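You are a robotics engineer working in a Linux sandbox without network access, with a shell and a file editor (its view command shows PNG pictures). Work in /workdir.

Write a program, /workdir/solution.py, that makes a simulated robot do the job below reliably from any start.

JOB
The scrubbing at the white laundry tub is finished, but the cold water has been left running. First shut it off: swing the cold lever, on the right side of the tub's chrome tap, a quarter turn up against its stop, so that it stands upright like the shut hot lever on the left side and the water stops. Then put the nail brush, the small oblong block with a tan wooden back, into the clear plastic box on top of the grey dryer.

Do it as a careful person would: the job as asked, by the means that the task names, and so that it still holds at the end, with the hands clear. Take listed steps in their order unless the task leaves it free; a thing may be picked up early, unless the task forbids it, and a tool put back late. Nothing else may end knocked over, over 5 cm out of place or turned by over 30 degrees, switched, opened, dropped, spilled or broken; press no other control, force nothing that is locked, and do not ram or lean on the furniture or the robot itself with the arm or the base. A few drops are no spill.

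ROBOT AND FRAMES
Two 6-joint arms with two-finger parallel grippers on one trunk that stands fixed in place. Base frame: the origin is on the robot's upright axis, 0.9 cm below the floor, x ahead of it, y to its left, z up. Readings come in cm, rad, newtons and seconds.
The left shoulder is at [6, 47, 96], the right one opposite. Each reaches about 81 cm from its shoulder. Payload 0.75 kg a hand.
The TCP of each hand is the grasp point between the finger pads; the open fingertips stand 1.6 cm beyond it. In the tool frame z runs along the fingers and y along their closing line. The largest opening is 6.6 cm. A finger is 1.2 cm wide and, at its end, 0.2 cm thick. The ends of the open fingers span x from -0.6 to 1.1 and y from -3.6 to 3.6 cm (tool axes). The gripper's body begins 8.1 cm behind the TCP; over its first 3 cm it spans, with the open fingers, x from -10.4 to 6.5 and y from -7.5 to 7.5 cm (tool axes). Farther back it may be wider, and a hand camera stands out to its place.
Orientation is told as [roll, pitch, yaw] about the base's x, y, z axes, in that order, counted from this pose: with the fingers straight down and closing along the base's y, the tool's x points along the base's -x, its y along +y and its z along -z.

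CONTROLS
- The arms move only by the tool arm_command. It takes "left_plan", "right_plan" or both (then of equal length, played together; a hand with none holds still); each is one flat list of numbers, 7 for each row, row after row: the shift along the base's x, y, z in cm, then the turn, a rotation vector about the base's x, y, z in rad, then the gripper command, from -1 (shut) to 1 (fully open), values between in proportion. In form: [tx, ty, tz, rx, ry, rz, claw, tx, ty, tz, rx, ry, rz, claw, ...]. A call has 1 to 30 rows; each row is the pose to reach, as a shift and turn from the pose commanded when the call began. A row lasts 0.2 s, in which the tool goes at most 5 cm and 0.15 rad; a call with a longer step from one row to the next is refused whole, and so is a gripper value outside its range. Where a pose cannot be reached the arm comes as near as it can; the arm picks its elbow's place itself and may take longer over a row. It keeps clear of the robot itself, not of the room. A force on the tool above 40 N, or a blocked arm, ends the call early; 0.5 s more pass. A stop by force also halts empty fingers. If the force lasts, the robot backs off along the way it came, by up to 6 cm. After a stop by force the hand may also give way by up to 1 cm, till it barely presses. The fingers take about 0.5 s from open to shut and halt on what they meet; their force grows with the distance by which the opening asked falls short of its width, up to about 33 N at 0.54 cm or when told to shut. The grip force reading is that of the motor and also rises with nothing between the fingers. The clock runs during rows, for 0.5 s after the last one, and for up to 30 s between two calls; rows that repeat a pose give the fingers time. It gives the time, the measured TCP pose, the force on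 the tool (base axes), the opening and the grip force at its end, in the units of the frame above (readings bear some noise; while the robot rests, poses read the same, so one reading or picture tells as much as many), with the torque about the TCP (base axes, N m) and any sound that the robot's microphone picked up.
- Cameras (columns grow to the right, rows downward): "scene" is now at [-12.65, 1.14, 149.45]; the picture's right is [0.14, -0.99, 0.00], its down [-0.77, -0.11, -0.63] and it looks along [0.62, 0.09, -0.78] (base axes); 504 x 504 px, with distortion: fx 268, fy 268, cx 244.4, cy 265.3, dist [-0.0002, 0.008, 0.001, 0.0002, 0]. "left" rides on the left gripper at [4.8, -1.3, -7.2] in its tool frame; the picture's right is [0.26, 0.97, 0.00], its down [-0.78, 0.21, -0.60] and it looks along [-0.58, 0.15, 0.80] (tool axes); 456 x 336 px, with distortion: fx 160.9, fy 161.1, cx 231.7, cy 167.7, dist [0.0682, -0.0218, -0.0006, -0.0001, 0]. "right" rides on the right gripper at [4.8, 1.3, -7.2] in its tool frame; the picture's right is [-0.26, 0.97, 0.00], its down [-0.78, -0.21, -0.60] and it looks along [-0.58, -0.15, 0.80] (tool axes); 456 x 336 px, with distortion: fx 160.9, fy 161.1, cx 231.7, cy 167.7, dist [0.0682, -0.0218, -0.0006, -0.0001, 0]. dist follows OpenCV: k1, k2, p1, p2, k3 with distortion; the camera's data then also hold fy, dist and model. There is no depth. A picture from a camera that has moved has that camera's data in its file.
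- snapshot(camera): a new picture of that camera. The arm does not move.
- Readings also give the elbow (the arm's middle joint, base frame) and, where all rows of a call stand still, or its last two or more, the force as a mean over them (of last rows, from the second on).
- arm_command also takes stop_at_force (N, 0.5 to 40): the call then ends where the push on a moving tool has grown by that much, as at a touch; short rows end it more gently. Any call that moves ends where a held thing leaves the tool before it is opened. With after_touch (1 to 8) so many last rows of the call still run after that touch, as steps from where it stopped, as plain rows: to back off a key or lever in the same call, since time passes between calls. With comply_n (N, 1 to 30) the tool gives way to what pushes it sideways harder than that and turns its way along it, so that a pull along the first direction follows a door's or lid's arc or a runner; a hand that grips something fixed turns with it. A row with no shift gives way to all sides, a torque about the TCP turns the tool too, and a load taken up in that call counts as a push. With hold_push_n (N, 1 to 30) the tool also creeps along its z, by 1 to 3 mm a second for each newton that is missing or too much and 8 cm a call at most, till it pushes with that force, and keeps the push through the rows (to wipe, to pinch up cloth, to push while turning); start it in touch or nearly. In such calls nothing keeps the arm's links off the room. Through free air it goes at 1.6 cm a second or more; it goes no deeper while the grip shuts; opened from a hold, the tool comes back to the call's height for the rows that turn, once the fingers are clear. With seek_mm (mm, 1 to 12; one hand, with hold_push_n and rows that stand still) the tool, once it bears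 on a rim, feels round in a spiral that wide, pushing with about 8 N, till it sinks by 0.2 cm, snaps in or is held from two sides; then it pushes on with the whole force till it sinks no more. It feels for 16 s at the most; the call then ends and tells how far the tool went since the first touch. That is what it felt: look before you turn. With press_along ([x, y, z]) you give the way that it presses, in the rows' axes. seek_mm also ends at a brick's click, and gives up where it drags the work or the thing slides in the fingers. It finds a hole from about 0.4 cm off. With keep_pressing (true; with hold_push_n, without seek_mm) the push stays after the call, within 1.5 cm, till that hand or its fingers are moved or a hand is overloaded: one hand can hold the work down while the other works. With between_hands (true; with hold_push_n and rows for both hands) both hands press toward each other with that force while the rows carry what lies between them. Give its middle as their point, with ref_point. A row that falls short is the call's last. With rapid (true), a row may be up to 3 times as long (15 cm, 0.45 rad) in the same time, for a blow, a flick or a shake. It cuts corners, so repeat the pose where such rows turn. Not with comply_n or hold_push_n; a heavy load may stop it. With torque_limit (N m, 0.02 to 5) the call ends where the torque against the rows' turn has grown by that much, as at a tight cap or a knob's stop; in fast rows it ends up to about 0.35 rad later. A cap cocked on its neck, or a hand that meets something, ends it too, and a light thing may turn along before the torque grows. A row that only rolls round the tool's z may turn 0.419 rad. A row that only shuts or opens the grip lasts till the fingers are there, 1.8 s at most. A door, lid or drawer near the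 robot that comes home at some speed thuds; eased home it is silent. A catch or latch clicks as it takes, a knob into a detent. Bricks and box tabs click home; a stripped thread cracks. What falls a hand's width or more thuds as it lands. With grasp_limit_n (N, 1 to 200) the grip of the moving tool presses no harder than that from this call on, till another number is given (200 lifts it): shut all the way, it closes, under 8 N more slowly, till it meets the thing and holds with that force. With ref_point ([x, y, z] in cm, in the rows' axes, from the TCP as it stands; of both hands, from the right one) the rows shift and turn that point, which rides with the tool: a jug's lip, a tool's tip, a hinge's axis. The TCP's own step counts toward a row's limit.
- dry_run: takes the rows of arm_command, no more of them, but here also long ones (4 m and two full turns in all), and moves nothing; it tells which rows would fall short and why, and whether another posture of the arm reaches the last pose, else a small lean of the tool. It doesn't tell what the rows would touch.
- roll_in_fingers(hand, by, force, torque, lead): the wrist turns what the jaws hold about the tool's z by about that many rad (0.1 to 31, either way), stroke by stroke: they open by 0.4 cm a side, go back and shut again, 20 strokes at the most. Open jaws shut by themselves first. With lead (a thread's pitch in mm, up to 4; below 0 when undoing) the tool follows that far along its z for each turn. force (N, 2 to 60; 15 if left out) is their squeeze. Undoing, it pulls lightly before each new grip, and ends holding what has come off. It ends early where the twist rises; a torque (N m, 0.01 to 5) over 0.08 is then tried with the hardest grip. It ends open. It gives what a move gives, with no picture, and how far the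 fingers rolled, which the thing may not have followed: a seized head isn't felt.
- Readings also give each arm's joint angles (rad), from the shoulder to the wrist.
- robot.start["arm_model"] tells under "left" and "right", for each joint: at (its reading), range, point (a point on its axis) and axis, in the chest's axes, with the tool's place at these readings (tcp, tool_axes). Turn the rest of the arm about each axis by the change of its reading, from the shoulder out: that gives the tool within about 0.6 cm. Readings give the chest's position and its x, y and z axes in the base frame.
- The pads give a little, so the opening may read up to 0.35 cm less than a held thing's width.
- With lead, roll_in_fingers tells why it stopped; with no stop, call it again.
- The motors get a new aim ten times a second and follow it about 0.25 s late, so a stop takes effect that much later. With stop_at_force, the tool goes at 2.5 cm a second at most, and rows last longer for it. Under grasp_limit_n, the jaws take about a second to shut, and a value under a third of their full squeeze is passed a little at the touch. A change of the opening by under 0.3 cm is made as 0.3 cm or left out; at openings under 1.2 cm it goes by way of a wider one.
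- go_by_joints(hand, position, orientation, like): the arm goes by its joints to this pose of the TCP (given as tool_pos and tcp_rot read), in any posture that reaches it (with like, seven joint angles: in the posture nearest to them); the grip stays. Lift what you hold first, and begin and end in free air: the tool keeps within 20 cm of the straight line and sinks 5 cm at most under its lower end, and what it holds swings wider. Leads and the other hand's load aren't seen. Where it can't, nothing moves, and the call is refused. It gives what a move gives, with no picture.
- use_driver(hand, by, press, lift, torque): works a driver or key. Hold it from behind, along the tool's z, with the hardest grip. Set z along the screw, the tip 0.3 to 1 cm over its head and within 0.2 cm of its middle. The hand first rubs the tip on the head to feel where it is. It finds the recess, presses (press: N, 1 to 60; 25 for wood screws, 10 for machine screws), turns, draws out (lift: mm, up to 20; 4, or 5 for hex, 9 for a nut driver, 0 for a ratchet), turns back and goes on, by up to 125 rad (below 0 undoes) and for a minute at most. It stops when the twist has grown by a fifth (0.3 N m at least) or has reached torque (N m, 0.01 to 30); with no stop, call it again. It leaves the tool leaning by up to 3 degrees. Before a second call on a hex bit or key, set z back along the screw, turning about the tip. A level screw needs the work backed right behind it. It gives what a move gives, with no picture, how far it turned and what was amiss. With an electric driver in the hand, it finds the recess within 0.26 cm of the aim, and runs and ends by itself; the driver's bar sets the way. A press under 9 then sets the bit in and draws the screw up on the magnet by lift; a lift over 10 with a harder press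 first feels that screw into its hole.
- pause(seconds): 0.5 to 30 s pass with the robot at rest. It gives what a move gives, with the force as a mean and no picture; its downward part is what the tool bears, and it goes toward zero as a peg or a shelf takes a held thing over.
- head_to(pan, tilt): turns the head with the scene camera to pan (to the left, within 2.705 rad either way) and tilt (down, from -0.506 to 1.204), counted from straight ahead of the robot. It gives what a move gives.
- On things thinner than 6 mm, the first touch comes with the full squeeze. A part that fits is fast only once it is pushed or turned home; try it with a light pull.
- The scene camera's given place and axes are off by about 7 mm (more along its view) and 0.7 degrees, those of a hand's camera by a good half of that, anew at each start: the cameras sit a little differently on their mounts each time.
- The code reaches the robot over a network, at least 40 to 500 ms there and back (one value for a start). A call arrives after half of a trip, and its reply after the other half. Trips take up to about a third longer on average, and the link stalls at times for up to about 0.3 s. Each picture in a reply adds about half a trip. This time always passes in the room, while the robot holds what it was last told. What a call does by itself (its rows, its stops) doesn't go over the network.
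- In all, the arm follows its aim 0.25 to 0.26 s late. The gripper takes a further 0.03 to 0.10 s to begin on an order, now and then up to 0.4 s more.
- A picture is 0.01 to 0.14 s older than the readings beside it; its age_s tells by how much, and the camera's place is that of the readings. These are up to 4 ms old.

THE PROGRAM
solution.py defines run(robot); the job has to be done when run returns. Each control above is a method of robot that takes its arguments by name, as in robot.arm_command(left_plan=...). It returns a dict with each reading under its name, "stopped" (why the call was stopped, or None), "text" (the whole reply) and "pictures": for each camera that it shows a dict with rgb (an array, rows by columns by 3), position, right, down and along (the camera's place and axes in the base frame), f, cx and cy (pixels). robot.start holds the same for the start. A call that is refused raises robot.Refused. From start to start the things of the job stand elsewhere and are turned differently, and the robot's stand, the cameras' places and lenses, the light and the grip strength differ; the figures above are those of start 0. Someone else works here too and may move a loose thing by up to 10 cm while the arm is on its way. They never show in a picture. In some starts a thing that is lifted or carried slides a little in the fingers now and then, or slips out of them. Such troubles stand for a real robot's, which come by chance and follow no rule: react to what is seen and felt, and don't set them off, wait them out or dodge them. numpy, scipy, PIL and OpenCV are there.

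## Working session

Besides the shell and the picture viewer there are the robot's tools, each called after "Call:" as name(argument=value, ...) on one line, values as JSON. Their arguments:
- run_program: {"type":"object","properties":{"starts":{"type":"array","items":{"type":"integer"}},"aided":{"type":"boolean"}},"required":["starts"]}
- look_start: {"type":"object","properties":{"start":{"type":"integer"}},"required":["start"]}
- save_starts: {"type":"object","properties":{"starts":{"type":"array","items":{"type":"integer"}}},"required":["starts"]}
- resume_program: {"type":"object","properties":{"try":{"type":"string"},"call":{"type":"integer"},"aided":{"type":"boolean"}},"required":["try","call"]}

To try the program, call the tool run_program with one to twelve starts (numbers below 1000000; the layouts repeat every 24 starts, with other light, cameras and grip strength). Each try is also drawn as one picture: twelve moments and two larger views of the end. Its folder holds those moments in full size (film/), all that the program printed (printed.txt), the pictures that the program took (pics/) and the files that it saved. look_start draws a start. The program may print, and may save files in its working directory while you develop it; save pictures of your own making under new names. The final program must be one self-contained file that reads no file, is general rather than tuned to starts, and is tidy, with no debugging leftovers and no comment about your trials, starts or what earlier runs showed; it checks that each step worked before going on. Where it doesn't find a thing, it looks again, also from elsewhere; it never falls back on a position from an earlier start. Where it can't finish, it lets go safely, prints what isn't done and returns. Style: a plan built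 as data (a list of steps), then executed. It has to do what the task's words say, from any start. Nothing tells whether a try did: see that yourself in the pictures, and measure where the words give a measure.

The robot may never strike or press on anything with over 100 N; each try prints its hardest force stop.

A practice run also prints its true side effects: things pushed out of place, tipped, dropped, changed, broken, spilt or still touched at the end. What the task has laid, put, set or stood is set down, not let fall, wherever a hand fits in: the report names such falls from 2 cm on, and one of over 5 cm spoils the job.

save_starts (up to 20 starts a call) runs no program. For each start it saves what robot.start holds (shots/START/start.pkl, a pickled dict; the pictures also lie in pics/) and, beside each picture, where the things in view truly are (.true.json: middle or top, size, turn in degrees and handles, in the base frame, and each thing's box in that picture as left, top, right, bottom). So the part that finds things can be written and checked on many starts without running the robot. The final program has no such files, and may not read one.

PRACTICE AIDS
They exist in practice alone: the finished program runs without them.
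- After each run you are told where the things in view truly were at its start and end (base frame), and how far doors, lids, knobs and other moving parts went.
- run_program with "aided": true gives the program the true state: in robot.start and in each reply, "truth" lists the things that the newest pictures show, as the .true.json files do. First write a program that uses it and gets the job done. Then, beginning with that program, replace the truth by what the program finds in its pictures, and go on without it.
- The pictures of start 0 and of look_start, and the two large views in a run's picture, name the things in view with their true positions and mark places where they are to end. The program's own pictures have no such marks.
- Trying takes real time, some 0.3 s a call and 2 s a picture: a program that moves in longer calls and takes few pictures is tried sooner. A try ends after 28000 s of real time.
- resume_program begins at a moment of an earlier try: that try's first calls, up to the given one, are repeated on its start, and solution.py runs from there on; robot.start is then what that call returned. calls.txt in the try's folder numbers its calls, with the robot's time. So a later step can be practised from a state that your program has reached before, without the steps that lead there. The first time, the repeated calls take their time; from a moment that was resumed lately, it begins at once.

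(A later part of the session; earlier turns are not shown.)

```bash
cd /workdir && ls && wc -l src/*.py dev/sol.py && cat src/p1.py
```

```text
dev
pics
runs
shots
solution.py
src
start0
   52 src/dev_tail.py
   10 src/exp.py
  135 src/p1.py
  225 src/p2.py
  162 src/p3.py
   66 src/p4.py
  407 src/p5.py
  995 dev/sol.py
 2052 total
"""Shut the cold lever of the laundry tap, then put the nail brush into the clear box.

Lengths are in cm, angles in rad. The head camera finds things roughly. The camera of the
working hand then measures them in that arm's own readings, together with the "skew": the
small turn by which the hand truly differs from what is read.
"""
import itertools
from collections import namedtuple

import cv2
import numpy as np
from scipy.ndimage import map_coordinates
from scipy.optimize import least_squares
from scipy.spatial.transform import Rotation


class Failed(Exception):
    """A step of the plan did not work."""


# ---------------------------------------------------------------- geometry

UP = np.array([0.0, 0.0, 1.0])
FINGERS_DOWN = np.diag([-1.0, 1.0, -1.0])


def turn(roll=0.0, pitch=0.0, yaw=0.0):
    angles = np.stack(np.broadcast_arrays(roll, pitch, yaw), -1)
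    return Rotation.from_euler("xyz", angles).as_matrix()


def unit(vectors):
    return vectors / np.maximum(np.linalg.norm(vectors, axis=-1, keepdims=True), 1e-9)


def grid(*axes):
    return np.array(list(itertools.product(*axes)), float)


class Pose:
    """A place p and an orientation R; both may have a leading batch axis."""

    def __init__(self, p=(0, 0, 0), R=np.eye(3)):
        self.p, self.R = np.asarray(p, float), np.asarray(R, float)

    def __matmul__(self, other):
        return Pose(self.p + (self.R @ other.p[..., None])[..., 0], self.R @ other.R)

    def inverse(self):
        back = np.swapaxes(self.R, -1, -2)
        return Pose(-(back @ self.p[..., None])[..., 0], back)

    def point(self, local):
        return self.p + self.R @ np.asarray(local, float)

    def points(self, local):
        return local @ np.swapaxes(self.R, -1, -2) + self.p[..., None, :]

    def shifted(self, by):
        return Pose(self.p + by, self.R)

    def distance(self, other):
        return np.linalg.norm(other.p - self.p)

    def turn_to(self, other):
        return Rotation.from_matrix(other.R @ self.R.T).as_rotvec()

    def line_to(self, other, step, swing):
        """Evenly spaced poses up to `other`, at most `step` cm and `swing` rad apart."""
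        spin = self.turn_to(other)
        count = int(max(self.distance(other) / step, np.linalg.norm(spin) / swing)) + 1
        return [Pose(self.p + t * (other.p - self.p), Rotation.from_rotvec(t * spin).as_matrix() @ self.R)
                for t in np.arange(1, count + 1) / count]

    @property
    def yaw(self):
        return np.arctan2(self.R[1, 0], self.R[0, 0])


def level(values, roll=0.0):
    """The pose for values [x, y, z, yaw, ...]."""
    return Pose(values[..., :3], turn(roll, 0.0, values[..., 3]))


def climb(score, start, spread, rounds=16, tries=160):
    """Maximise a score of many parameter rows at once; gives the best row and its score."""
    dice = np.random.default_rng(0)
    best = mean = np.array(start, float)
    cover = np.diag(np.square(spread))
    for _ in range(rounds):
        rows = np.vstack([best, dice.multivariate_normal(mean, cover, tries)])
        values = score(rows)
        top = rows[np.argsort(-values)[:tries // 8]]
        cover = 0.4 * cover + 0.6 * (top - mean).T @ (top - mean) / len(top)
        best, mean = top[0], top.mean(0)
    return best, values.max()


def ring(length, width, radius, z):
    """Corner points of a rounded rectangle."""
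    return np.array([(a * (length / 2 - radius + radius * np.cos(t)), b * (width / 2 - radius + radius * np.sin(t)), z)
                     for a in (-1, 1) for b in (-1, 1) for t in np.linspace(0, np.pi / 2, 4)])


def strokes(corners, count):
    """Short pieces [piece, end, xyz] along the line through the corners."""
    corners = np.array(corners, float)
    points = [np.linspace(a, b, count + 1) for a, b in zip(corners, corners[1:])]
    return np.vstack([np.stack([line[:-1], line[1:]], 1) for line in points])


# ---------------------------------------------------------------- shapes of the things

# The room's frame has its origin in the blue cap on the cold lever's hub, x toward the wall.
TUB_TOP, DRYER_TOP = -4.1, -6.05
DRYER_X, DRYER_Y = (-55.3, 2.0), (42.5, 102.0)
PUDDLE = np.array([-26.0, 8.4, -29.7])
ROOM_EDGES = np.vstack([
    strokes([(x, y, TUB_TOP) for x, y in ((-55, 35), (3.3, 35), (3.3, -20), (-55, -20), (-55, 35))], 20),
    strokes([(DRYER_X[i], DRYER_Y[j], DRYER_TOP) for i, j in ((1, 0), (0, 0), (0, 1))], 20)])

# The box's frame is in the middle of its foot, the brush's in the middle of its wooden back.
BOX_HEIGHT, BOX_FLOOR = 6.0, 0.4
BOX = np.vstack([ring(15.0, 11.0, 1.4, BOX_HEIGHT), ring(13.4, 9.4, 1.4, 0.1)])
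BOX_INSIDE = grid(np.linspace(-6, 6, 5), np.linspace(-4, 4, 4), (1.0, 4.5))
WOOD = np.vstack([ring(9.0, 3.1, 0.8, 0.9), ring(9.5, 3.6, 1.0, 0.6), ring(9.5, 3.6, 1.0, -0.6), ring(9.0, 3.1, 0.8, -0.9)])
RIM = np.vstack([grid(np.linspace(-7.3, 7.3, 13), (-5.3, 5.3), [BOX_HEIGHT]), grid((-7.3, 7.3), np.linspace(-5.3, 5.3, 11), [BOX_HEIGHT])])

# With its bristles the brush is a block, about as high as wide, whichever way it lies.
BLOCK_MIDDLE = 1.7
BLOCK = grid((-4.5, 4.5), (-BLOCK_MIDDLE, BLOCK_MIDDLE), (-BLOCK_MIDDLE, BLOCK_MIDDLE))
Lie = namedtuple("Lie", "roll wood_height pad_height")
ON_BRISTLES, ON_SIDE, ON_BACK = Lie(0.0, 2.5, 1.9), Lie(np.pi / 2, 1.8, 1.9), Lie(np.pi, 0.9, 1.5)
```

```bash
cd /workdir && cat src/p2.py
```

```text
# ---------------------------------------------------------------- pictures

class View:
    """A picture as three channels (light, bluish, wooden) with its camera's pose and lens."""

    def __init__(self, picture, tool=None, mount=(0, 0, 0)):
        self.tool = tool or Pose()
        axes = np.transpose([picture[key] for key in ("right", "down", "along")])
        self.camera = Pose(picture["position"], axes).shifted(self.tool.R @ mount)
        self.focus = np.array([picture["f"], picture.get("fy", picture["f"])])
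        self.middle = np.array([picture["cx"], picture["cy"]])
        self.lens = np.array(picture.get("dist", np.zeros(5)), float)
        self.rgb = cv2.GaussianBlur(np.asarray(picture["rgb"], np.float32), (0, 0), 0.8)
        red, green, blue = self.rgb.transpose(2, 0, 1)
        self.light = np.log(self.rgb.mean(2) + 8)
        self.bluish = np.log((green + 4) * (blue + 4)) / 2 - np.log(red + 4)
        self.wooden = np.log(red + 20) - np.log(blue + 20)
        robot_black = cv2.erode(self.light, np.ones((5, 5))) < np.percentile(self.light, 75) - 0.9
        self.bluish[robot_black] = np.nan

    def project(self, points):
        local = (points - self.camera.p) @ self.camera.R
        flat = local[..., :2] / np.maximum(local[..., 2:], 0.3)
        r2 = np.minimum((flat ** 2).sum(-1, keepdims=True), 3.5)
        k1, k2, p1, p2 = self.lens[:4]
        slant = np.array([p2, p1])
        bent = flat * (1 + k1 * r2 + k2 * r2 ** 2 + 2 * (flat @ slant)[..., None]) + r2 * slant
        return bent * self.focus + self.middle

    def shows(self, pixels):
        return ((pixels >= 0) & (pixels <= np.subtract(self.light.shape[::-1], 1))).all(-1)

    def apparent(self, pose, skew):
        """Where a thing seems to be to a hand camera that is turned by `skew` about its TCP."""
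        return Pose(self.tool.p, np.swapaxes(skew, -1, -2)) @ pose.shifted(-self.tool.p)

    def edges(self, pieces, pose):
        """Pixels and normals of the pieces made by strokes()."""
        start, end = (self.project(pose.points(pieces[:, i])) for i in (0, 1))
        return (start + end) / 2, unit((end - start)[..., ::-1] * [-1, 1])

    def outline(self, body, poses, count=72):
        """Evenly spaced pixels and inward normals round a convex body, for a batch of poses."""
        pixels = self.project(poses.points(body))
        around = np.linspace(0, 2 * np.pi, 33)
        reach = np.stack([np.cos(around), np.sin(around)], 1) @ np.swapaxes(pixels, 1, 2)
        batch = np.arange(len(pixels))[:, None]
        corners = pixels[batch, reach.argmax(2)]
        sides = np.diff(corners, axis=1)
        ends = np.linalg.norm(sides, axis=2).cumsum(1)
        stations = ends[:, -1:] * (np.arange(count) + 0.5) / count
        side = (stations[:, :, None] > ends[:, None, :]).sum(2)
        along = unit(sides[batch, side])
        points = corners[batch, side + 1] - along * (ends[batch, side] - stations)[..., None]
        return points, along[..., ::-1] * [-1, 1]

    def step(self, channel, pixels, normals, gap, scale):
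        """How much a channel rises along the normals, softly limited to between -1 and 1."""
        inner, outer = pixels + gap * normals, pixels - gap * normals
        rise = sample(channel, inner) - sample(channel, outer)
        return np.nan_to_num(rise / np.hypot(rise, scale)) * (self.shows(inner) & self.shows(outer))


def sample(channel, pixels):
    return map_coordinates(channel, [pixels[..., 1], pixels[..., 0]], order=1, mode="nearest")


def sharpen(score, start, spread, gaps):
    """Climb a score(rows, gap) with ever narrower gaps across the edges."""
    best, spread = np.array(start, float), np.array(spread, float)
    for gap in gaps:
        best, value = climb(lambda rows: score(rows, gap), best, spread * gap / gaps[0])
    return best, value


def best_of(score, candidates, spread, gaps, keep=4):
    """Sharpen the most promising candidates that lie apart from each other; gives the best."""
    values = np.concatenate([score(part, gaps[0]) for part in np.array_split(candidates, len(candidates) // 1000 + 1)])
    found = []
    for _ in range(keep):
        start = candidates[values.argmax()]
        values[(abs(candidates - start) <= 2.5 * np.array(spread)).all(1)] = -np.inf
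        found.append(sharpen(score, start, spread, gaps))
    return max(found, key=lambda result: result[1])


def find_room(view):
    """The room's frame, from the edges of the tub and of the dryer's top, and the quality of the fit."""
    def score(rows, gap):
        return view.step(view.light, *view.edges(ROOM_EDGES, level(rows)), gap, 0.15).mean(1)

    candidates = grid(np.arange(66, 92, 2.0), np.arange(-62, -4, 2.0), [91.0], np.arange(-0.28, 0.24, 0.04))
    best, value = best_of(score, candidates, [1.5, 1.5, 1.5, 0.03], (4, 1.2))
    return level(best), value


def box_fit(view, poses, gap):
    pixels, normals = view.outline(BOX, poses)
    tint = view.step(view.bluish, pixels, normals, gap + 0.6, 0.025)
    return (tint + 0.4 * abs(view.step(view.light, pixels, normals, gap, 0.05)) * np.clip(3 * tint, 0, 1)).mean(1)


def brush_fit(view, poses, gap):
    return view.step(view.wooden, *view.outline(WOOD, poses), gap, 0.35).mean(1)


def find_on_dryer(view, room, fit, height, pitch):
    """Search the dryer's top for the level pose that `fit` likes best; gives it and its quality."""
    spots = grid(np.arange(*DRYER_X, pitch), np.arange(*DRYER_Y, pitch), [DRYER_TOP + height], np.arange(8) * np.pi / 8)
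    spots[:, :3] = room.points(spots[:, :3])
    best, value = best_of(lambda rows, gap: fit(view, level(rows), gap), spots, [1.2, 1.2, 0, 0.2], (3, 1.2))
    return level(best), value


def filled_box_fit(view, poses, gap):
    inside = np.nan_to_num(sample(view.bluish, view.project(poses.points(BOX_INSIDE))))
    return (box_fit(view, poses, gap) + np.clip(inside / 0.02 - 0.3, 0, 1).mean(1)) / 2


def find_box(view, room):
    """The box is a little bluer than the dryer, so the view's tint is first reduced to what exceeds the dryer's."""
    def terms(u, v):
        return np.stack([u ** 0, u, v, u * u, u * v, v * v], -1)

    pixels = view.project(room.points(grid(np.arange(*DRYER_X), np.arange(*DRYER_Y), [DRYER_TOP])))
    tint = sample(view.bluish, pixels)
    bare = abs(tint - np.nanmedian(tint)) < 0.022
    shading = np.linalg.lstsq(terms(*pixels[bare].T), tint[bare], rcond=None)[0]
    view.bluish = np.maximum(view.bluish - terms(*np.indices(view.light.shape)[::-1]) @ shading, -0.004)
    return find_on_dryer(view, room, filled_box_fit, 0.0, 2.0)


def find_brush(view, room):
    return find_on_dryer(view, room, brush_fit, ON_BRISTLES.wood_height, 1.5)


def find_mount(view, opening):
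    """How far a hand's camera sits from its given place, from the edges of the open fingers."""
    y = opening / 2
    finger = np.vstack([strokes([(-1.55, y + 0.41, -2.4), (-0.11, y, 1.6), (0.86, y, 1.6)], 10),
                        strokes([(0.86, y + 0.29, 1.6), (1.6, y + 1.79, -2.0)], 10)])
    pieces = np.vstack([finger[:, ::-1], finger * [1, -1, 1]])

    def score(rows, gap):
        return view.step(view.light, *view.edges(pieces, view.tool @ Pose(-rows)), gap, 1.0).mean(1)

    return sharpen(score, [0, 0, 0], [0.4, 0.4, 0.4], (5, 1.2))[0]


def measure(views, fit, guess, doubt, roll=0.0):
    """Fit a level thing near `guess` [x, y, z, yaw, skew] to the views of one hand posture."""
    def quality(rows, gap):
        skew = Rotation.from_rotvec(rows[:, 4:]).as_matrix()
        return np.array([fit(view, view.apparent(level(rows, roll), skew), gap) for view in views])

    def score(rows, gap):
        return quality(rows, gap).sum(0) - 0.004 * (((rows - guess) / doubt) ** 2).sum(1)

    best, _ = sharpen(score, guess, doubt, (12, 4, 1.5))
    return best, quality(best[None], 1.5)[:, 0]


def find_cap(view, expected):
    """The pixel of the blue cap near where it is expected, or None."""
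    balanced = view.rgb / view.rgb.mean((0, 1))
    rows, columns = np.indices(view.light.shape)
    u, v = view.project(expected)
    blue = (balanced[..., 2] - 1.3 * balanced[..., 0]) * (np.hypot(columns - u, rows - v) < 60)
    peak = np.unravel_index(cv2.GaussianBlur(blue, (0, 0), 1.2).argmax(), blue.shape)
    if blue[peak] < 0.2:
        return None
    patches = cv2.connectedComponents((blue > 0.3 * blue[peak]).astype(np.uint8))[1]
    weights = blue * (patches == patches[peak])
    return np.array([np.average(columns, weights=weights), np.average(rows, weights=weights)])


def cross_sights(sights, guess):
    """The point seen in all (view, pixel) sights, the hand's skew, and the worst miss in pixels."""
    def misses(x):
        skew = Rotation.from_rotvec(x[3:]).as_matrix()
        return np.ravel([view.project(view.apparent(Pose(x[:3]), skew).p) - pixel for view, pixel in sights])

    x = least_squares(lambda x: np.r_[misses(x), (x[:3] - guess) / 1.5, x[3:] / 0.05], np.r_[guess, 0, 0, 0]).x
    return x[:3], Rotation.from_rotvec(x[3:]).as_matrix(), abs(misses(x)).max()


def lever_lean(view, hub):
    """How far the cold lever leans forward, seen from the right; a quarter turn if it is not near upright.

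    The chrome rod shows fine streaks, unlike the wall before it and the shadows on that wall."""
    streaks = abs(view.light - cv2.GaussianBlur(view.light, (0, 0), 1.2))
    leans = np.radians(np.arange(-8, 20, 0.5))
    levers = hub @ Pose(R=turn(pitch=-leans))

    def band(offsets):
        points = np.array([(x, 0.8 - 0.135 * z, z) for x in offsets for z in np.linspace(2.5, 6, 15)])
        return sample(streaks, view.project(levers.points(points))).mean(1)

    contrast = band(np.linspace(-0.7, 0, 8)) - 1.5 * band(np.linspace(-1.6, -1.0, 7))
    return leans[contrast.argmax()] if contrast.max() > 0.02 else np.pi / 2


def water_runs(view, room):
    """Whether the stream's bluish puddle stands on the tub's floor."""
    def tint(*radii):
        circles = [(r * np.cos(a), r * np.sin(a), 0) for r in radii for a in np.linspace(0, 2 * np.pi, 40)]
        return np.nanmedian(sample(view.bluish, view.project(room.points(PUDDLE + circles))))

    return tint(5, 6, 7) - tint(11, 12, 13) > 0.015


def find_in_hand(view, before):
    """The pose of the held brush in the tool frame: it may have slid, or swung about the pads."""
    def poses(rows):
        return Pose(rows[..., :3], turn(0.0, rows[..., 3], rows[..., 4]) @ before.R)

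    def score(rows, gap):
        strain = ((rows[:, 1] - before.p[1]) / 0.6) ** 2 + (rows[:, 4] / 0.08) ** 2 + (rows[:, 3] / 0.8) ** 2
        return brush_fit(view, view.tool @ poses(rows), gap) - 0.004 * strain

    candidates = grid(np.arange(-4, 4.6, 0.5), before.p[1:2], np.arange(-2, 5.6, 0.5), np.arange(-2, 2.05, 0.125), [0])
    best, value = best_of(score, candidates, [0.4, 0.3, 0.4, 0.1, 0.04], (10, 2.5))
    return poses(best), value
```

```bash
cd /workdir && cat src/p3.py src/p4.py
```

```text
# ---------------------------------------------------------------- arms

UPPER_ARM, FOREARM, HAND = 30.58, 30.0, 19.97
REACH = 59.2  # of the wrist from the shoulder
SHOULDER, ELBOW = LIFTING = [1, 2]
STRETCHED = 0.95  # elbow bend under which joint friction reads almost like an overload
FULL_OPENING = 6.6


class Arm:
    """One arm. Its joints: yaw, shoulder (from upright), elbow (from straight), forearm roll, wrist bend, tool roll."""

    def __init__(self, job, side):
        self.job, self.side = job, side
        self.shoulder = np.array([6.0, 47.0 if side == "left" else -47.0, 96.0])
        self.aim = None  # the commanded pose; unknown after a stop
        self.grip = 1.0
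        self.mount = np.zeros(3)
        self.trim = np.zeros((2, 6))
        self.wanted = self.slack = None

    @property
    def pose(self):
        reading = self.job.reading
        return Pose(reading[self.side + "_tool_pos"], turn(*reading[self.side + "_tcp_rot"]) @ FINGERS_DOWN)

    @property
    def opening(self):
        return self.job.reading[self.side + "_opening"]

    def look(self):
        return View(self.job.robot.snapshot(camera=self.side)["pictures"][self.side], self.pose, self.mount)

    def bearing(self, point):
        return np.arctan2(point[1] - self.shoulder[1], point[0] - self.shoulder[0])

    def wrist(self, pose):
        return pose.p - HAND * pose.R[..., 2] - self.shoulder

    def in_reach(self, pose):
        """The pose, drawn level toward the shoulder if it is too far."""
        wrist = self.wrist(pose)
        excess = np.hypot(*wrist[:2]) - np.sqrt(REACH ** 2 - wrist[2] ** 2)
        return pose.shifted(-max(excess, 0) * unit(wrist * [1, 1, 0]))

    def joints(self, pose):
        x, y, z = self.wrist(pose).T
        elbow = np.arccos(np.clip((x * x + y * y + z * z - UPPER_ARM ** 2 - FOREARM ** 2) / (2 * UPPER_ARM * FOREARM), -1, 0.95))
        shoulder = np.arctan2(np.hypot(x, y), z) - np.arctan2(FOREARM * np.sin(elbow), UPPER_ARM + FOREARM * np.cos(elbow))
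        yaw = np.arctan2(y, x)
        m = np.swapaxes(turn(0.0, shoulder + elbow, yaw), -1, -2) @ pose.R
        k = 1 if self.side == "left" else -1  # the left wrist works bent down, the right one bent up
        return np.stack([yaw, shoulder, elbow, np.arctan2(k * m[..., 1, 2], k * m[..., 0, 2]),
                         k * np.arccos(m[..., 2, 2]), np.arctan2(k * m[..., 2, 1], -k * m[..., 2, 0])], -1)

    def pose_at(self, q):
        upper, fore = turn(0.0, q[SHOULDER], q[0]), turn(0.0, q[SHOULDER] + q[ELBOW], q[0])
        hand = fore @ Rotation.from_euler("ZYZ", q[3:]).as_matrix()
        return Pose(self.shoulder + UPPER_ARM * upper[:, 2] + FOREARM * fore[:, 2] + HAND * hand[:, 2], hand)

    def play(self, q):
        """Where the soft joints come to rest beside their command: when rising (row 0) and falling (row 1)."""
        lever = np.hypot(*self.wrist(self.pose_at(q))[:2])
        return self.trim + [[-0.004, 0.004, -0.004, -0.005, -0.003, -0.002], [0.003, 0.00095 * lever, 0.015, 0.005, 0.006, 0.002]]

    def go_by_joints(self, pose):
        """This also makes the commanded pose known."""
        angles = self.joints(pose) + [0, -0.196, 0.196, 0, 0, 0]
        like = np.insert(angles * ([-1, 1, 1, -1, 1, -1] if self.side == "left" else 1), 2, 0)
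        orientation = Rotation.from_matrix(pose.R @ FINGERS_DOWN).as_euler("xyz")
        reply = self.job.robot.go_by_joints(hand=self.side, position=pose.p.tolist(), orientation=orientation.tolist(), like=like.tolist())
        self.aim = pose
        if not self.job.note(reply):
            raise Failed(reply["stopped"])

    def swing(self, pose):
        """Go through free air by the joints, a wide way in several parts."""
        start, end = self.joints(self.pose), self.joints(self.in_reach(pose))
        for q in np.linspace(start, end, int(abs(end - start)[0] / 0.9) + 2)[1:]:
            self.go_by_joints(self.pose_at(q))

    def take_stock(self):
        """Take the place where the arm stands as the beginning of the next path."""
        if self.aim is None:
            q = self.joints(self.pose)
            self.go_by_joints(self.pose_at(q - [0.65, 0.35] @ self.play(q)))
        self.wanted = self.joints(self.pose)
        self.slack = self.wanted - self.joints(self.aim)

    def send(self, aims, **options):
        """Command these poses one after the other; False if the arm was stopped."""
        rows = [row for a, b in zip([self.aim] + aims, aims) for row in a.line_to(b, 4.8, 0.145)]
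        for first in range(0, len(rows), 30):
            part = rows[first:first + 30]
            plan = np.ravel([[*(row.p - self.aim.p), *self.aim.turn_to(row), self.grip] for row in part])
            reply = self.job.robot.arm_command(**{self.side + "_plan": plan.tolist()}, **options)
            self.aim = part[-1]
            if not self.job.note(reply):
                return False
        return True

    def follow(self, path, in_turns=False):
        """Go on along a path of poses, leading each joint by its play; False if the arm was stopped.

        With `in_turns`, the shoulder and elbow of a stretched arm are always strained the same way,
        so that their frictions don't add up to a false stop."""
        aims = []
        for pose in path:
            q = self.joints(pose)
            change, play = q - self.wanted, self.play(q)
            moving = abs(change) > 0.003
            slack = np.where(moving, np.where(change > 0, *play), self.slack)
            if in_turns and q[ELBOW] < STRETCHED and moving[LIFTING].any():
                shares = [0.9, 0.1] if change[LIFTING].sum() > 0 else [0.1, 0.9]
                slack[LIFTING] = np.where(moving, slack, shares @ play)[LIFTING]
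                if abs(slack - self.slack)[SHOULDER] > 0.015:
                    aims += aims[-1:] + [self.pose_at(self.wanted - slack)] * 2
            aims.append(self.pose_at(q - slack))
            self.wanted, self.slack = np.where(moving, q, self.wanted), slack
        return self.send(aims + aims[-1:])

    def stairs(self, start, goal):
        """A short way as small stairs, on which shoulder and elbow never go opposite ways. Each stair rises first."""
        for end in start.line_to(goal, 0.8, 0.04):
            corner = self.joints(end)
            corner[LIFTING] = np.minimum(corner, self.joints(start))[LIFTING]
            yield end.shifted(self.wrist(self.pose_at(corner)) - self.wrist(end))
            yield end
            start = end

    def way_to(self, goal, step):
        stations = [self.pose, goal]
        if np.linalg.norm(self.pose.turn_to(goal)) > 1:  # a wide turn goes round the way that the joints allow
            halfway = self.pose_at((self.joints(self.pose) + self.joints(goal)) / 2)
            stations.insert(1, Pose((self.pose.p + goal.p) / 2, halfway.R))
        line = [pose for a, b in zip(stations, stations[1:]) for pose in a.line_to(b, step, 0.1)]
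        return [pose for a, b in zip([self.pose] + line, line)
                for pose in (self.stairs(a, b) if self.joints(b)[ELBOW] < STRETCHED else [b])]

    def move(self, goal, step=3.0, free=True):
        """Go straight to a pose. A move that ends `free` of contact refines the joints' play."""
        goal = self.in_reach(goal)
        start, end = self.joints(self.pose), self.joints(goal)
        stretched = min(start[ELBOW], end[ELBOW]) < STRETCHED
        for _ in range(8 if stretched else 2):
            self.take_stock()
            if self.follow(self.way_to(goal, step), in_turns=True):
                if free and not stretched:
                    miss = (self.joints(self.pose) - end) * (abs(end - start) > 0.02)
                    way = (self.slack > self.play(end).mean(0)).astype(int), np.arange(6)
                    self.trim[way] = np.clip(self.trim[way] + 0.6 * miss, -0.02, 0.02)
                return
            if "force" not in self.job.reading["stopped"]:
                break
        raise Failed(self.job.reading["stopped"])

    def set_fingers(self, opening):
        self.take_stock()
        self.grip = float(np.clip(2 * opening / FULL_OPENING - 1, -1, 1))
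        self.send([self.aim] * 4)


# ---------------------------------------------------------------- choosing the grip and the placing

PAD = np.array([0.3, 0.0, 0.7])  # where the pads bear, in the tool frame
CARRY_HEIGHT = BOX_HEIGHT + 2.5  # of the brush's lowest corner
Placing = namedtuple("Placing", "value tool clearance fall")


def grip_in_block(tilt, slide, lie):
    """The tool's pose in the frame of the brush's block, leaning back by `tilt`."""
    hand = turn(pitch=-tilt) @ FINGERS_DOWN
    return Pose([slide, 0, lie.pad_height - BLOCK_MIDDLE] - hand @ PAD, hand)


def hand_clearance(tool, opening):
    """The distance between the left hand and the box's rim, for tool poses in the box's frame."""
    x, y, z = np.moveaxis(tool.inverse().points(RIM), -1, 0)
    back = 1.6 - z
    fingers = np.max([0.9 * (abs(y) - opening / 2 - 0.1 - 0.45 * back), x - 0.86 - 0.27 * back, -x - 0.11 - 0.36 * back, -back], 0)
    camera = np.sqrt((x - 5.3) ** 2 + (y + 1.4) ** 2 + np.maximum(z + 7.9, 0) ** 2) - 1.4
    body = np.max([z + 8.1, abs(y) - 6.5, x - 3, -x - 10.4], 0)
    return np.min([fingers, camera, body], 0).min(-1)


def awkwardness(arm, tool):
    """A cost for poses near full stretch, a straight wrist or the end of a joint's range."""
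    forearm, bend, roll = arm.joints(tool).T[3:]
    reach = np.linalg.norm(arm.wrist(tool), axis=-1)
    excess = [2 * (reach - REACH + 0.7), 10 * (0.28 - bend * np.cos(forearm)), 10 * (bend - 1.9), 10 * (abs(roll) - 2.6)]
    return 0.25 * (np.maximum(excess, 0) ** 3).sum(0) + 0.03 * np.maximum(reach - 54, 0) ** 2


def plan_placing(arm, box, grip):
    """The best tool pose (in the box's frame) for letting go of a block held with `grip`."""
    def judge(rows):
        attitude = turn(*rows[:, 3:].T)
        lowest = Pose(R=attitude).points(BLOCK)[..., 2].min(1)
        block = Pose(np.c_[rows[:, :2], BOX_FLOOR + abs(rows[:, 2]) - lowest], attitude)
        tool = block @ grip
        walls = ([6.5, 4.5] - abs(block.points(BLOCK)[..., :2])).min((1, 2))
        rim = hand_clearance(tool, 4.6)
        fall = block.p[:, 2] - BLOCK_MIDDLE - BOX_FLOOR
        cost = np.exp(1 - walls / 0.7) + np.exp(0.5 - rim / 0.5) + 0.45 * fall ** 2 + 0.2 * fall
        return Placing(-cost - awkwardness(arm, box @ tool), tool, np.minimum(walls, rim), fall)

    ends = [yaw for yaw in (0.0, np.pi) if np.cos(box.yaw + yaw - arm.bearing(box.p)) > -0.3]
    rows = [climb(lambda rows: judge(rows).value, [0, 0, 0, 0, 0, yaw], [1, 0.6, 0.3, 0.2, 0.2, 0.2], 20)[0] for yaw in ends]
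    value, tool, clearance, fall = judge(np.array(rows))
    i = value.argmax()
    return Placing(value[i], Pose(tool.p[i], tool.R[i]), clearance[i], fall[i])


def plan_grip(arm, box, brush):
    """The half turns (0 or pi), tilt and slide of the grip that suits both the picking and the placing."""
    options = []
    for tilt, slide in ((0, 0), (0.2, 0), (0.35, 0), (0.5, 0), (0.35, -0.8), (0.5, -0.8)):
        grip = grip_in_block(tilt, slide, ON_BRISTLES)
        value = plan_placing(arm, box, grip).value - 0.5 * tilt ** 2 - 0.3 * abs(slide)
        for end in (0.0, np.pi):
            tool = Pose([*brush.p[:2], box.p[2] + BLOCK_MIDDLE], turn(yaw=brush.yaw + end)) @ grip
            way = tool @ Pose(np.outer([0, -4, -8, -15], UP))
            rim = hand_clearance(box.inverse() @ way, FULL_OPENING).min()
            twist = 1 - np.cos(brush.yaw + end - arm.bearing(brush.p))
            options.append((value - np.exp(1 - rim / 0.7) - awkwardness(arm, way).max() - 0.3 * twist, end, tilt, slide))
    return max(options)[1:]
```

```bash
cd /workdir && cat src/p5.py; cat src/dev_tail.py
```

```text
# ---------------------------------------------------------------- the job's state

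PARK = {"left": Pose([22, 66, 113], turn(yaw=0.6) @ FINGERS_DOWN),
        "right": Pose([46, -58, 106], turn(0, -1.4, 0.3) @ FINGERS_DOWN)}
HEAD_POSES = [(0.0, 0.72), (0.25, 0.8), (-0.1, 0.62)]
SEEN_ROOM, SEEN_BOX, SEEN_BRUSH, SEEN_THROUGH_BOX = 0.5, 0.45, 0.33, 0.23  # the least qualities of a fit that count as found
TIP = np.array([-0.11, 0.0, 1.6])  # upper corner of the shut fingertips, in the tool frame
LEVER_ARC = [(-5.7, -0.5, 1.5), (-5.4, 0.3, 1.8), (-5.0, 1.2, 1.6), (-4.5, 2.1, 1.4), (-3.8, 3.1, 1.2), (-3.0, 3.9, 1.0),
             (-2.1, 4.5, 0.7), (-1.1, 4.8, 0.5)]  # x and z of the fingertip from the hub, and how much higher it aims
LEFT_CAMERA, BETWEEN_FINGERS = np.array([4.8, -1.3, -7.2]), unit(np.array([-3.3, 1.3, 8.8]))  # in the tool frame


class Job:
    """The robot and what is known so far."""

    def __init__(self, robot):
        self.robot, self.reading = robot, robot.start
        self.left, self.right = Arm(self, "left"), Arm(self, "right")
        self.head_poses = itertools.cycle(HEAD_POSES)
        self.room = self.box = self.brush = None  # as the head camera sees them
        self.hub = self.hub_skew = None  # in the right arm's readings
        self.box_shift = self.box_skew = None  # from the head camera's box to the left arm's readings
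        self.lie = self.held = self.picked_at = None
        self.times_at_stop, self.lean = 0, np.pi / 2

    def note(self, reply):
        """Keep the readings of a reply; False if the call was stopped, which resets both arms' commands."""
        self.reading = reply
        if reply["stopped"]:
            self.left.aim = self.right.aim = None
        return not reply["stopped"]

    def look(self):
        return View(self.robot.snapshot(camera="scene")["pictures"]["scene"])

    def turn_head(self):
        pan, tilt = next(self.head_poses)
        self.note(self.robot.head_to(pan=pan, tilt=tilt))

    def survey(self):
        """Yield head pictures in which the room is found: first as the head stands, then from its other poses."""
        for _ in HEAD_POSES:
            view = self.look()
            room, quality = find_room(view)
            if quality > SEEN_ROOM:
                self.room = room
                yield view
            self.turn_head()

    @property
    def holding(self):
        return self.left.grip == -1 and self.left.opening > 1.2

    @property
    def grip(self):
        """The tool's pose in the frame of the held brush's block."""
        block = self.held @ Pose(R=turn(-self.lie.roll)) @ Pose((BLOCK_MIDDLE - self.lie.wood_height) * UP)
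        return Pose(block.p * [1, 0, 1], block.R).inverse()

    def measured(self, seen):
        """A level pose from the head camera, corrected by what the left hand has measured at the box."""
        return level(np.r_[seen.p, seen.yaw] + self.box_shift)

    def at_box(self, tool):
        """The left arm's reading for a true tool pose in the box's frame."""
        return unskewed(self.measured(self.box) @ tool, self.box_skew)


def unskewed(tool, skew):
    return Pose(tool.p, skew.T @ tool.R)


# ---------------------------------------------------------------- steps: the lever

def get_ready(job):
    for arm in (job.left, job.right):
        arm.go_by_joints(PARK[arm.side])
        arm.set_fingers(FULL_OPENING)
        arm.mount = arm.mount + find_mount(arm.look(), arm.opening)
    job.turn_head()


def locate_tub(job):
    if next(job.survey(), None) is None:
        raise Failed("the tub is not to be seen")


def tip_at(hub, tip, pitch=-1.33, yaw=0.5):
    """The right hand, almost level and coming from the right, with its fingertip at `tip` in the hub's frame."""
    hand = hub.R @ turn(0, pitch, yaw) @ FINGERS_DOWN
    return Pose(hub.point(tip) - hand @ TIP, hand)


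def tip_place(job):
    return (job.hub or job.room).inverse().point(job.right.pose.point(TIP))


def measure_hub(job):
    arm, hub, sights, miss = job.right, job.room, [], np.inf
    for tip in ((-10, -13, 4), (-4, -12, 3), (-3, -6, 3), (-6, -5, 5), (-9, -4, 2.5)):
        arm.move(tip_at(hub, tip))
        if arm.grip > -1:
            arm.set_fingers(0)
        view = arm.look()
        cap = find_cap(view, hub.p)
        if cap is not None:
            sights.append((view, cap))
            place, job.hub_skew, miss = cross_sights(sights, job.room.p)
            hub = Pose(place, hub.R)
        elif not sights and tip[0] > -10:
            break
    if len(sights) < 3 or miss > 6:
        raise Failed("the blue cap of the cold lever is not found")
    job.hub = hub


def lift_lever(job):
    """Carry the lever from below through most of its quarter turn, on top of the shut fingers.

    The arm is stiff along its reach and soft upward: going ahead sets the pace, aiming high gives the lift."""
    arm, hub = job.right, job.hub
    last_yaw = min(0.5, arm.bearing(hub.p) - hub.yaw + 0.27)  # a straighter hand saves reach

    def station(x, z):
        part = (x + 6) / 5
        return tip_at(hub, (x, 1.9 - 0.5 * part, z), -1.33 - 0.15 * part, 0.5 + (last_yaw - 0.5) * part)

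    arm.move(tip_at(hub, (-11, -3, 0)))
    arm.move(tip_at(hub, (-10, 0.7, -2.0)))
    arm.move(station(-5.9, -2.0), step=1.0, free=False)
    last = arm.pose_at(arm.wanted)
    for x, z, lift in LEVER_ARC:
        goal = station(x, z + lift)
        for _ in range(3):
            if arm.follow(last.line_to(goal, 0.25, 0.01)):
                last = goal
                break
            arm.take_stock()
            last = arm.pose
        if tip_place(job)[2] < z - 3.0:
            raise Failed("the cold lever does not give way")


def press_lever_home(job):
    """Creep ahead till a whole push no longer moves the lever, which lies on the slanted side of the fingers."""
    arm = job.right
    for _ in range(10):
        before, afresh = tip_place(job), arm.aim is None
        if before[0] > 2.4 or before[1] > 4.0:
            return
        arm.take_stock()
        creep = job.hub.R @ [0.04, -0.03 * (before[1] > 1.8), -0.04 * (before[2] > 5.5)]
        limit = {} if afresh else {"stop_at_force": 9.0}  # from rest, the joints' friction alone would pass it
        whole = arm.send([arm.aim.shifted(creep * row) for row in range(1, 19)], **limit)
        ahead, aside, _ = tip_place(job) - before
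        if (whole or afresh) and ahead - 0.9 * max(aside, 0) < 0.15:
            job.times_at_stop += 1
            return


def back_off_tap(job):
    arm, hub = job.right, job.hub or job.room
    x, y, z = tip_place(job)
    if x > -9 and y > -2:
        way_out = (-5, -3, 0) if z > 3 else (-10 - x, -3, -0.3 * (z > -1))
        arm.move(arm.pose.shifted(hub.R @ way_out), step=1.5, free=False)


def look_at_lever(job):
    arm = job.right
    back_off_tap(job)
    arm.move(tip_at(job.hub, (-4, -14, 6.5)))
    arm.set_fingers(FULL_OPENING)
    view = arm.look()
    job.lean = lever_lean(view, view.apparent(job.hub, job.hub_skew))


def leave_tap(job):
    if job.room and tip_place(job)[0] > -14:
        back_off_tap(job)
        job.right.move(tip_at(job.hub or job.room, (-14, -13, 6)))
    job.right.swing(PARK["right"])


def check_water(job):
    if job.times_at_stop < (1 if job.lean < np.radians(8) else 2):
        raise Failed("the cold lever does not stand upright against its stop")
    if water_runs(job.look(), job.room):
        raise Failed("the water still runs")


# ---------------------------------------------------------------- steps: the brush

def dryer_views(job):
    """Yield pictures of the dryer's top: the head's, then one by the left hand from above."""
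    yield from job.survey()
    job.left.swing(job.room @ Pose([-45, 65, 24], FINGERS_DOWN))
    view = job.left.look()
    job.left.swing(PARK["left"])
    yield view


def locate_things(job):
    for view in dryer_views(job):
        (box, box_quality), (brush, brush_quality) = find_box(view, job.room), find_brush(view, job.room)
        if box_quality > SEEN_BOX and brush_quality > SEEN_BRUSH:
            job.box, job.brush = box, brush
            return
    raise Failed("the box or the brush is not to be seen on the dryer")


def follow_box(job, view):
    """Whether the box, perhaps partly hidden, has clearly been moved; if so, note its new place."""
    known = job.box
    box, quality = find_box(view, job.room)
    nearby = np.r_[known.p, known.yaw] + grid(np.linspace(-1, 1, 9), np.linspace(-1, 1, 9), [0], np.linspace(-0.15, 0.15, 7))
    moved = quality > max(filled_box_fit(view, level(nearby), 1.2).max() + 0.1, 0.35) and known.distance(box) < 13
    if moved:
        job.box = box if np.cos(box.yaw - known.yaw) > 0 else box @ Pose(R=turn(yaw=np.pi))
    return moved


def measure_box(job):
    """Close in on the box with the empty hand, held as it will be for the placing, and measure it between the fingers."""
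    arm = job.left
    _, tilt, slide = plan_grip(arm, job.box, job.brush)
    hand = job.box.R @ plan_placing(arm, job.box, grip_in_block(tilt, slide, ON_BRISTLES)).tool.R
    found = guess = np.r_[job.box.p, job.box.yaw, 0, 0, 0]
    views = []

    def lookout(distance):
        place = found[:3] + BOX_HEIGHT / 2 * UP - hand @ (LEFT_CAMERA + distance * BETWEEN_FINGERS)
        place[2] = max(place[2], found[2] + BOX_HEIGHT + 4.5)
        return unskewed(Pose(place, hand), Rotation.from_rotvec(found[4:]).as_matrix())

    arm.swing(lookout(33).shifted(3 * UP))
    for distance in (33, 25, 19):
        arm.move(lookout(distance))
        views.append(arm.look())
        found, quality = measure(views, box_fit, guess, [1.8, 1.6, 1.0, 0.09, 0.05, 0.05, 0.05])
        if quality.min() < 0.5:
            raise Failed("the box is not where it was seen")
    job.box_shift, job.box_skew = (found - guess)[:4], Rotation.from_rotvec(found[4:]).as_matrix()
    arm.move(lookout(33).shifted(3 * UP))
    arm.swing(PARK["left"])
    if follow_box(job, job.look()):
        raise Failed("the box has been moved meanwhile")


def pick_brush(job):
    """Close in on the brush along the fingers, measuring it on the way, and grip it across its width."""
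    arm, box, brush = job.left, job.measured(job.box), job.measured(job.brush)
    end, tilt, slide = plan_grip(arm, box, brush)
    doubt = [1.6, 1.6, 0.6, 0.07, 0.05, 0.05, 0.05]
    guesses = {lie: np.r_[brush.p[:2], box.p[2] + lie.wood_height, job.brush.yaw + end, 0, 0, 0]
               for lie in (ON_BRISTLES, ON_SIDE, ON_BACK)}
    lie, found, views = ON_BRISTLES, guesses[ON_BRISTLES], []

    def tool(back):
        block = level(found).shifted((BLOCK_MIDDLE - lie.wood_height) * UP)
        return unskewed(block @ grip_in_block(tilt, slide, lie) @ Pose(-back * UP), Rotation.from_rotvec(found[4:]).as_matrix())

    arm.swing(tool(15).shifted(4 * UP))
    for back in (15, 8.5, 4.5, 0):
        arm.move(tool(back), step=2.0 if back else 1.0, free=back > 0)
        views.append(arm.look())
        fits = {way: measure(views, brush_fit, guesses[way], doubt, way.roll) for way in (guesses if len(views) < 4 else [lie])}
        lie = max(fits, key=lambda way: fits[way][1].mean() - 0.03 * (fits[way][0][2] - guesses[way][2]) ** 2 - 0.01 * way.roll)
        found, quality = fits[lie]
        if quality.min() < 0.25 or quality[0] < 0.4:
            raise Failed("the brush is not where it was seen")
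    if arm.pose.distance(tool(0)) > 0.5:
        arm.move(tool(0), step=0.5, free=False)
    arm.set_fingers(0)
    job.lie, job.picked_at = lie, level(found).shifted(-lie.wood_height * UP)
    job.held = grip_in_block(tilt, slide, lie).inverse() @ Pose((lie.wood_height - BLOCK_MIDDLE) * UP, turn(lie.roll))
    if not 1.2 < arm.opening < 4.3:
        raise Failed("the fingers did not close on the brush")


def check_hold(job):
    """See how the brush sits in the fingers; True if that has changed."""
    if not job.holding:
        raise Failed("the brush slipped out of the fingers")
    before = job.held
    held, quality = find_in_hand(job.left.look(), before)
    if quality > 0.2:
        job.held = held
    return job.held.distance(before) > 0.5 or np.linalg.norm(job.held.turn_to(before)) > 0.12


def raised(job, tool, floor, height):
    """The tool pose moved up or down till the held brush's lowest corner is `height` over the floor."""
    return tool.shifted((floor + height - (tool @ job.grip.inverse()).points(BLOCK)[:, 2].min()) * UP)


def lift_brush(job):
    for _ in range(3):
        job.left.move(raised(job, job.left.pose, job.picked_at.p[2], CARRY_HEIGHT + 0.5), step=1.5)
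        if not check_hold(job):
            return


def lower_into_box(job):
    """Carry the brush over the box and down into it; begin anew from above if it or the box has shifted."""
    arm = job.left
    for _ in range(5):
        placing = plan_placing(arm, job.measured(job.box), job.grip)
        if placing.clearance < -0.3 or placing.fall > 4.2 or placing.value < -16:
            raise Failed("the brush cannot be set down in the box as it is held")
        for height, step in ((CARRY_HEIGHT, 2.0), (3.5, 1.0)):
            arm.move(job.at_box(raised(job, placing.tool, 0.0, height)), step, free=height > BOX_HEIGHT)
            if any([check_hold(job), follow_box(job, job.look())]):
                break
        else:
            arm.move(job.at_box(placing.tool), step=0.6, free=False)
            return
        arm.move(raised(job, arm.pose, job.picked_at.p[2], CARRY_HEIGHT + 0.5), step=1.5, free=False)
    raise Failed("the brush or the box keeps shifting")


def let_go(job):
    arm = job.left
    arm.set_fingers(max(arm.opening, 3.5) + 1.1)


def put_back(job):
    """Lower the held brush onto a free spot of the dryer, as level as the hand can hold it."""
    arm, floor = job.left, job.picked_at.p[2]
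    if arm.pose.p[2] < raised(job, arm.pose, floor, 1.0).p[2]:
        return
    spots = job.room.points(grid(np.arange(-44, -24, 2.0), np.arange(54, 70, 2.0), [DRYER_TOP]))
    spot = max(spots, key=lambda p: min(np.linalg.norm(p - job.box.p), 20) - 0.2 * np.linalg.norm(p - job.picked_at.p))
    hands = [Pose(spot, job.picked_at.R @ turn(pitch=-tilt) @ FINGERS_DOWN) for tilt in np.linspace(-0.25, 0.55, 17)]
    tool = min(hands, key=lambda hand: abs((hand @ job.grip.inverse()).R[2, 0]))
    arm.move(raised(job, arm.pose, floor, CARRY_HEIGHT + 0.5), step=1.5, free=False)
    arm.move(raised(job, tool, floor, CARRY_HEIGHT + 0.5), step=2.0)
    arm.move(raised(job, tool, floor, -0.2), step=1.0, free=False)


def leave_dryer(job):
    """Let go of what the left hand holds, on the dryer, and take the hand up and away."""
    arm = job.left
    if job.holding:
        put_back(job)
    if arm.grip == -1 and arm.opening > 1.2:
        arm.set_fingers(arm.opening + 1.1)
    height = arm.pose.p[2] - job.room.p[2] - DRYER_TOP
    if height < 12:
        arm.move(arm.pose.shifted((13 - height) * UP), step=1.5, free=False)
    if height < 18:
        arm.move(arm.pose @ Pose(-8 * UP), free=False)
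    arm.swing(PARK["left"])
    arm.set_fingers(FULL_OPENING)


def check_brush(job):
    for view in dryer_views(job) if job.box else ():
        follow_box(job, view)
        brush, quality = find_brush(view, job.room)
        inside = (abs(job.box.inverse().point(brush.p)[:2]) < [6.3, 4.8]).all()
        if inside and quality > SEEN_THROUGH_BOX:
            return
        if quality > SEEN_BRUSH:
            break
    raise Failed("the brush is not seen in the box")


# ---------------------------------------------------------------- the plan

Stage = namedtuple("Stage", "goal steps retreat check tries")
PLAN = [
    Stage("shut off the cold water",
          [get_ready, locate_tub, measure_hub, lift_lever, press_lever_home, look_at_lever], leave_tap, check_water, 4),
    Stage("put the nail brush into the box",
          [locate_things, measure_box, pick_brush, lift_brush, lower_into_box, let_go], leave_dryer, check_brush, 7),
]


def attempt(job, steps):
    try:
        for step in steps:
            step(job)
    except (Failed, job.robot.Refused) as trouble:
        print(f"{step.__name__}: {trouble}")
        return False
    return True


def carry_out(job, stage):
    """Do the steps, take the hand clear and check the result, till it holds."""
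    for _ in range(stage.tries):
        attempt(job, stage.steps)
        if not any(attempt(job, [stage.retreat]) for _ in range(3)):
            return False
        if attempt(job, [stage.check]):
            return True
    return False


def run(robot):
    job = Job(robot)
    for number, stage in enumerate(PLAN):
        if not carry_out(job, stage):
            print("Not done:", "; ".join(rest.goal for rest in PLAN[number:]))
            return
    print("Done: the cold water is off and the nail brush lies in the box.")


# ---- DEV WRAPPER
import pickle as _pk, traceback as _tb
np.set_printoptions(precision=2,suppress=True,linewidth=170)
_f=None
def say(*a): print(*a,file=_f,flush=True)
def _fmt(x):
    if isinstance(x,Pose): return f"<{x.p} {np.degrees(Rotation.from_matrix(x.R).as_euler('xyz')).round()}>"
    if isinstance(x,tuple): return ' '.join(_fmt(y) for y in x)
    if isinstance(x,np.ndarray) and x.shape==(3,3): return str(np.degrees(Rotation.from_matrix(x).as_rotvec()))
    if isinstance(x,(float,np.floating)): return '%.2f'%x
    return str(x)
class _Robot:
    def __init__(s,r): s._r=r; s.start=r.start; s.Refused=r.Refused; s.log=[]; s.last=r.start; s.tag=''; s.truth={}
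    def snapshot(s,camera):
        r=s._r.snapshot(camera=camera)
        for t in r.get('truth',[]) or []: s.truth[t['name']]=t
        s.log.append(dict(cam=camera,tag=s.tag,pic=r['pictures'][camera],truth=dict(s.truth),r={k:v for k,v in s.last.items() if k!='pictures'}))
        say('  snap',len(s.log)-1,camera); return r
    def __getattr__(s,n):
        def call(**k):
            r=s.last=getattr(s._r,n)(**k); h=k.get('hand','left' if 'left_plan' in k else 'right')
            say('  ',n[:3],h[0],len(k.get(h+'_plan',[]))//7,'t',r['clock'],np.array(r[h+'_tool_pos']),'F',r[h+'_wrist_force'],'op',r[h+'_opening'],'STOP '+r['stopped'][:90] if r['stopped'] else '')
            if h=='right' and _J and _J[0].hub is not None and s.tag in('lift_lever','press_lever_home'):
                say('    TIP',_J[0].hub.inverse().point(Pose(r['right_tool_pos'],turn(*r['right_tcp_rot'])@FINGERS_DOWN).point(TIP)))
            return r
        return call
_J=[]
def _wrap(n,step):
    f=globals()[n]
    def g(*a,**k):
        if step: _J[:]=[a[0]]; a[0].robot.tag=n; say('STEP',n)
        try: r=f(*a,**k)
        except Failed as e: say('FAIL',n,e); raise
        if r is not None: say('=',n,_fmt(r))
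        return r
    g.__name__=n; globals()[n]=g
for _n in 'find_room find_box find_brush follow_box find_mount measure cross_sights lever_lean water_runs find_in_hand plan_grip plan_placing'.split(): _wrap(_n,0)
for _n in set([f.__name__ for st in PLAN for f in st.steps]+'put_back leave_tap leave_dryer check_water check_brush'.split()): _wrap(_n,1)
PLAN=[st._replace(steps=[globals()[f.__name__] for f in st.steps],retreat=globals()[st.retreat.__name__],check=globals()[st.check.__name__]) for st in PLAN]
_move=Arm.move
def _m(s,goal,*a,**k):
    _move(s,goal,*a,**k); say('    err',s.pose.p-goal.p,'reach %.1f'%np.linalg.norm(s.wrist(goal)))
Arm.move=_m
_run=run
def run(robot):
    global _f
    _f=open('dbg.txt','w'); r=_Robot(robot)
    try: _run(r)
    except Exception: say(_tb.format_exc()); raise
    finally: _pk.dump(r.log,open('log.pkl','wb'))
```

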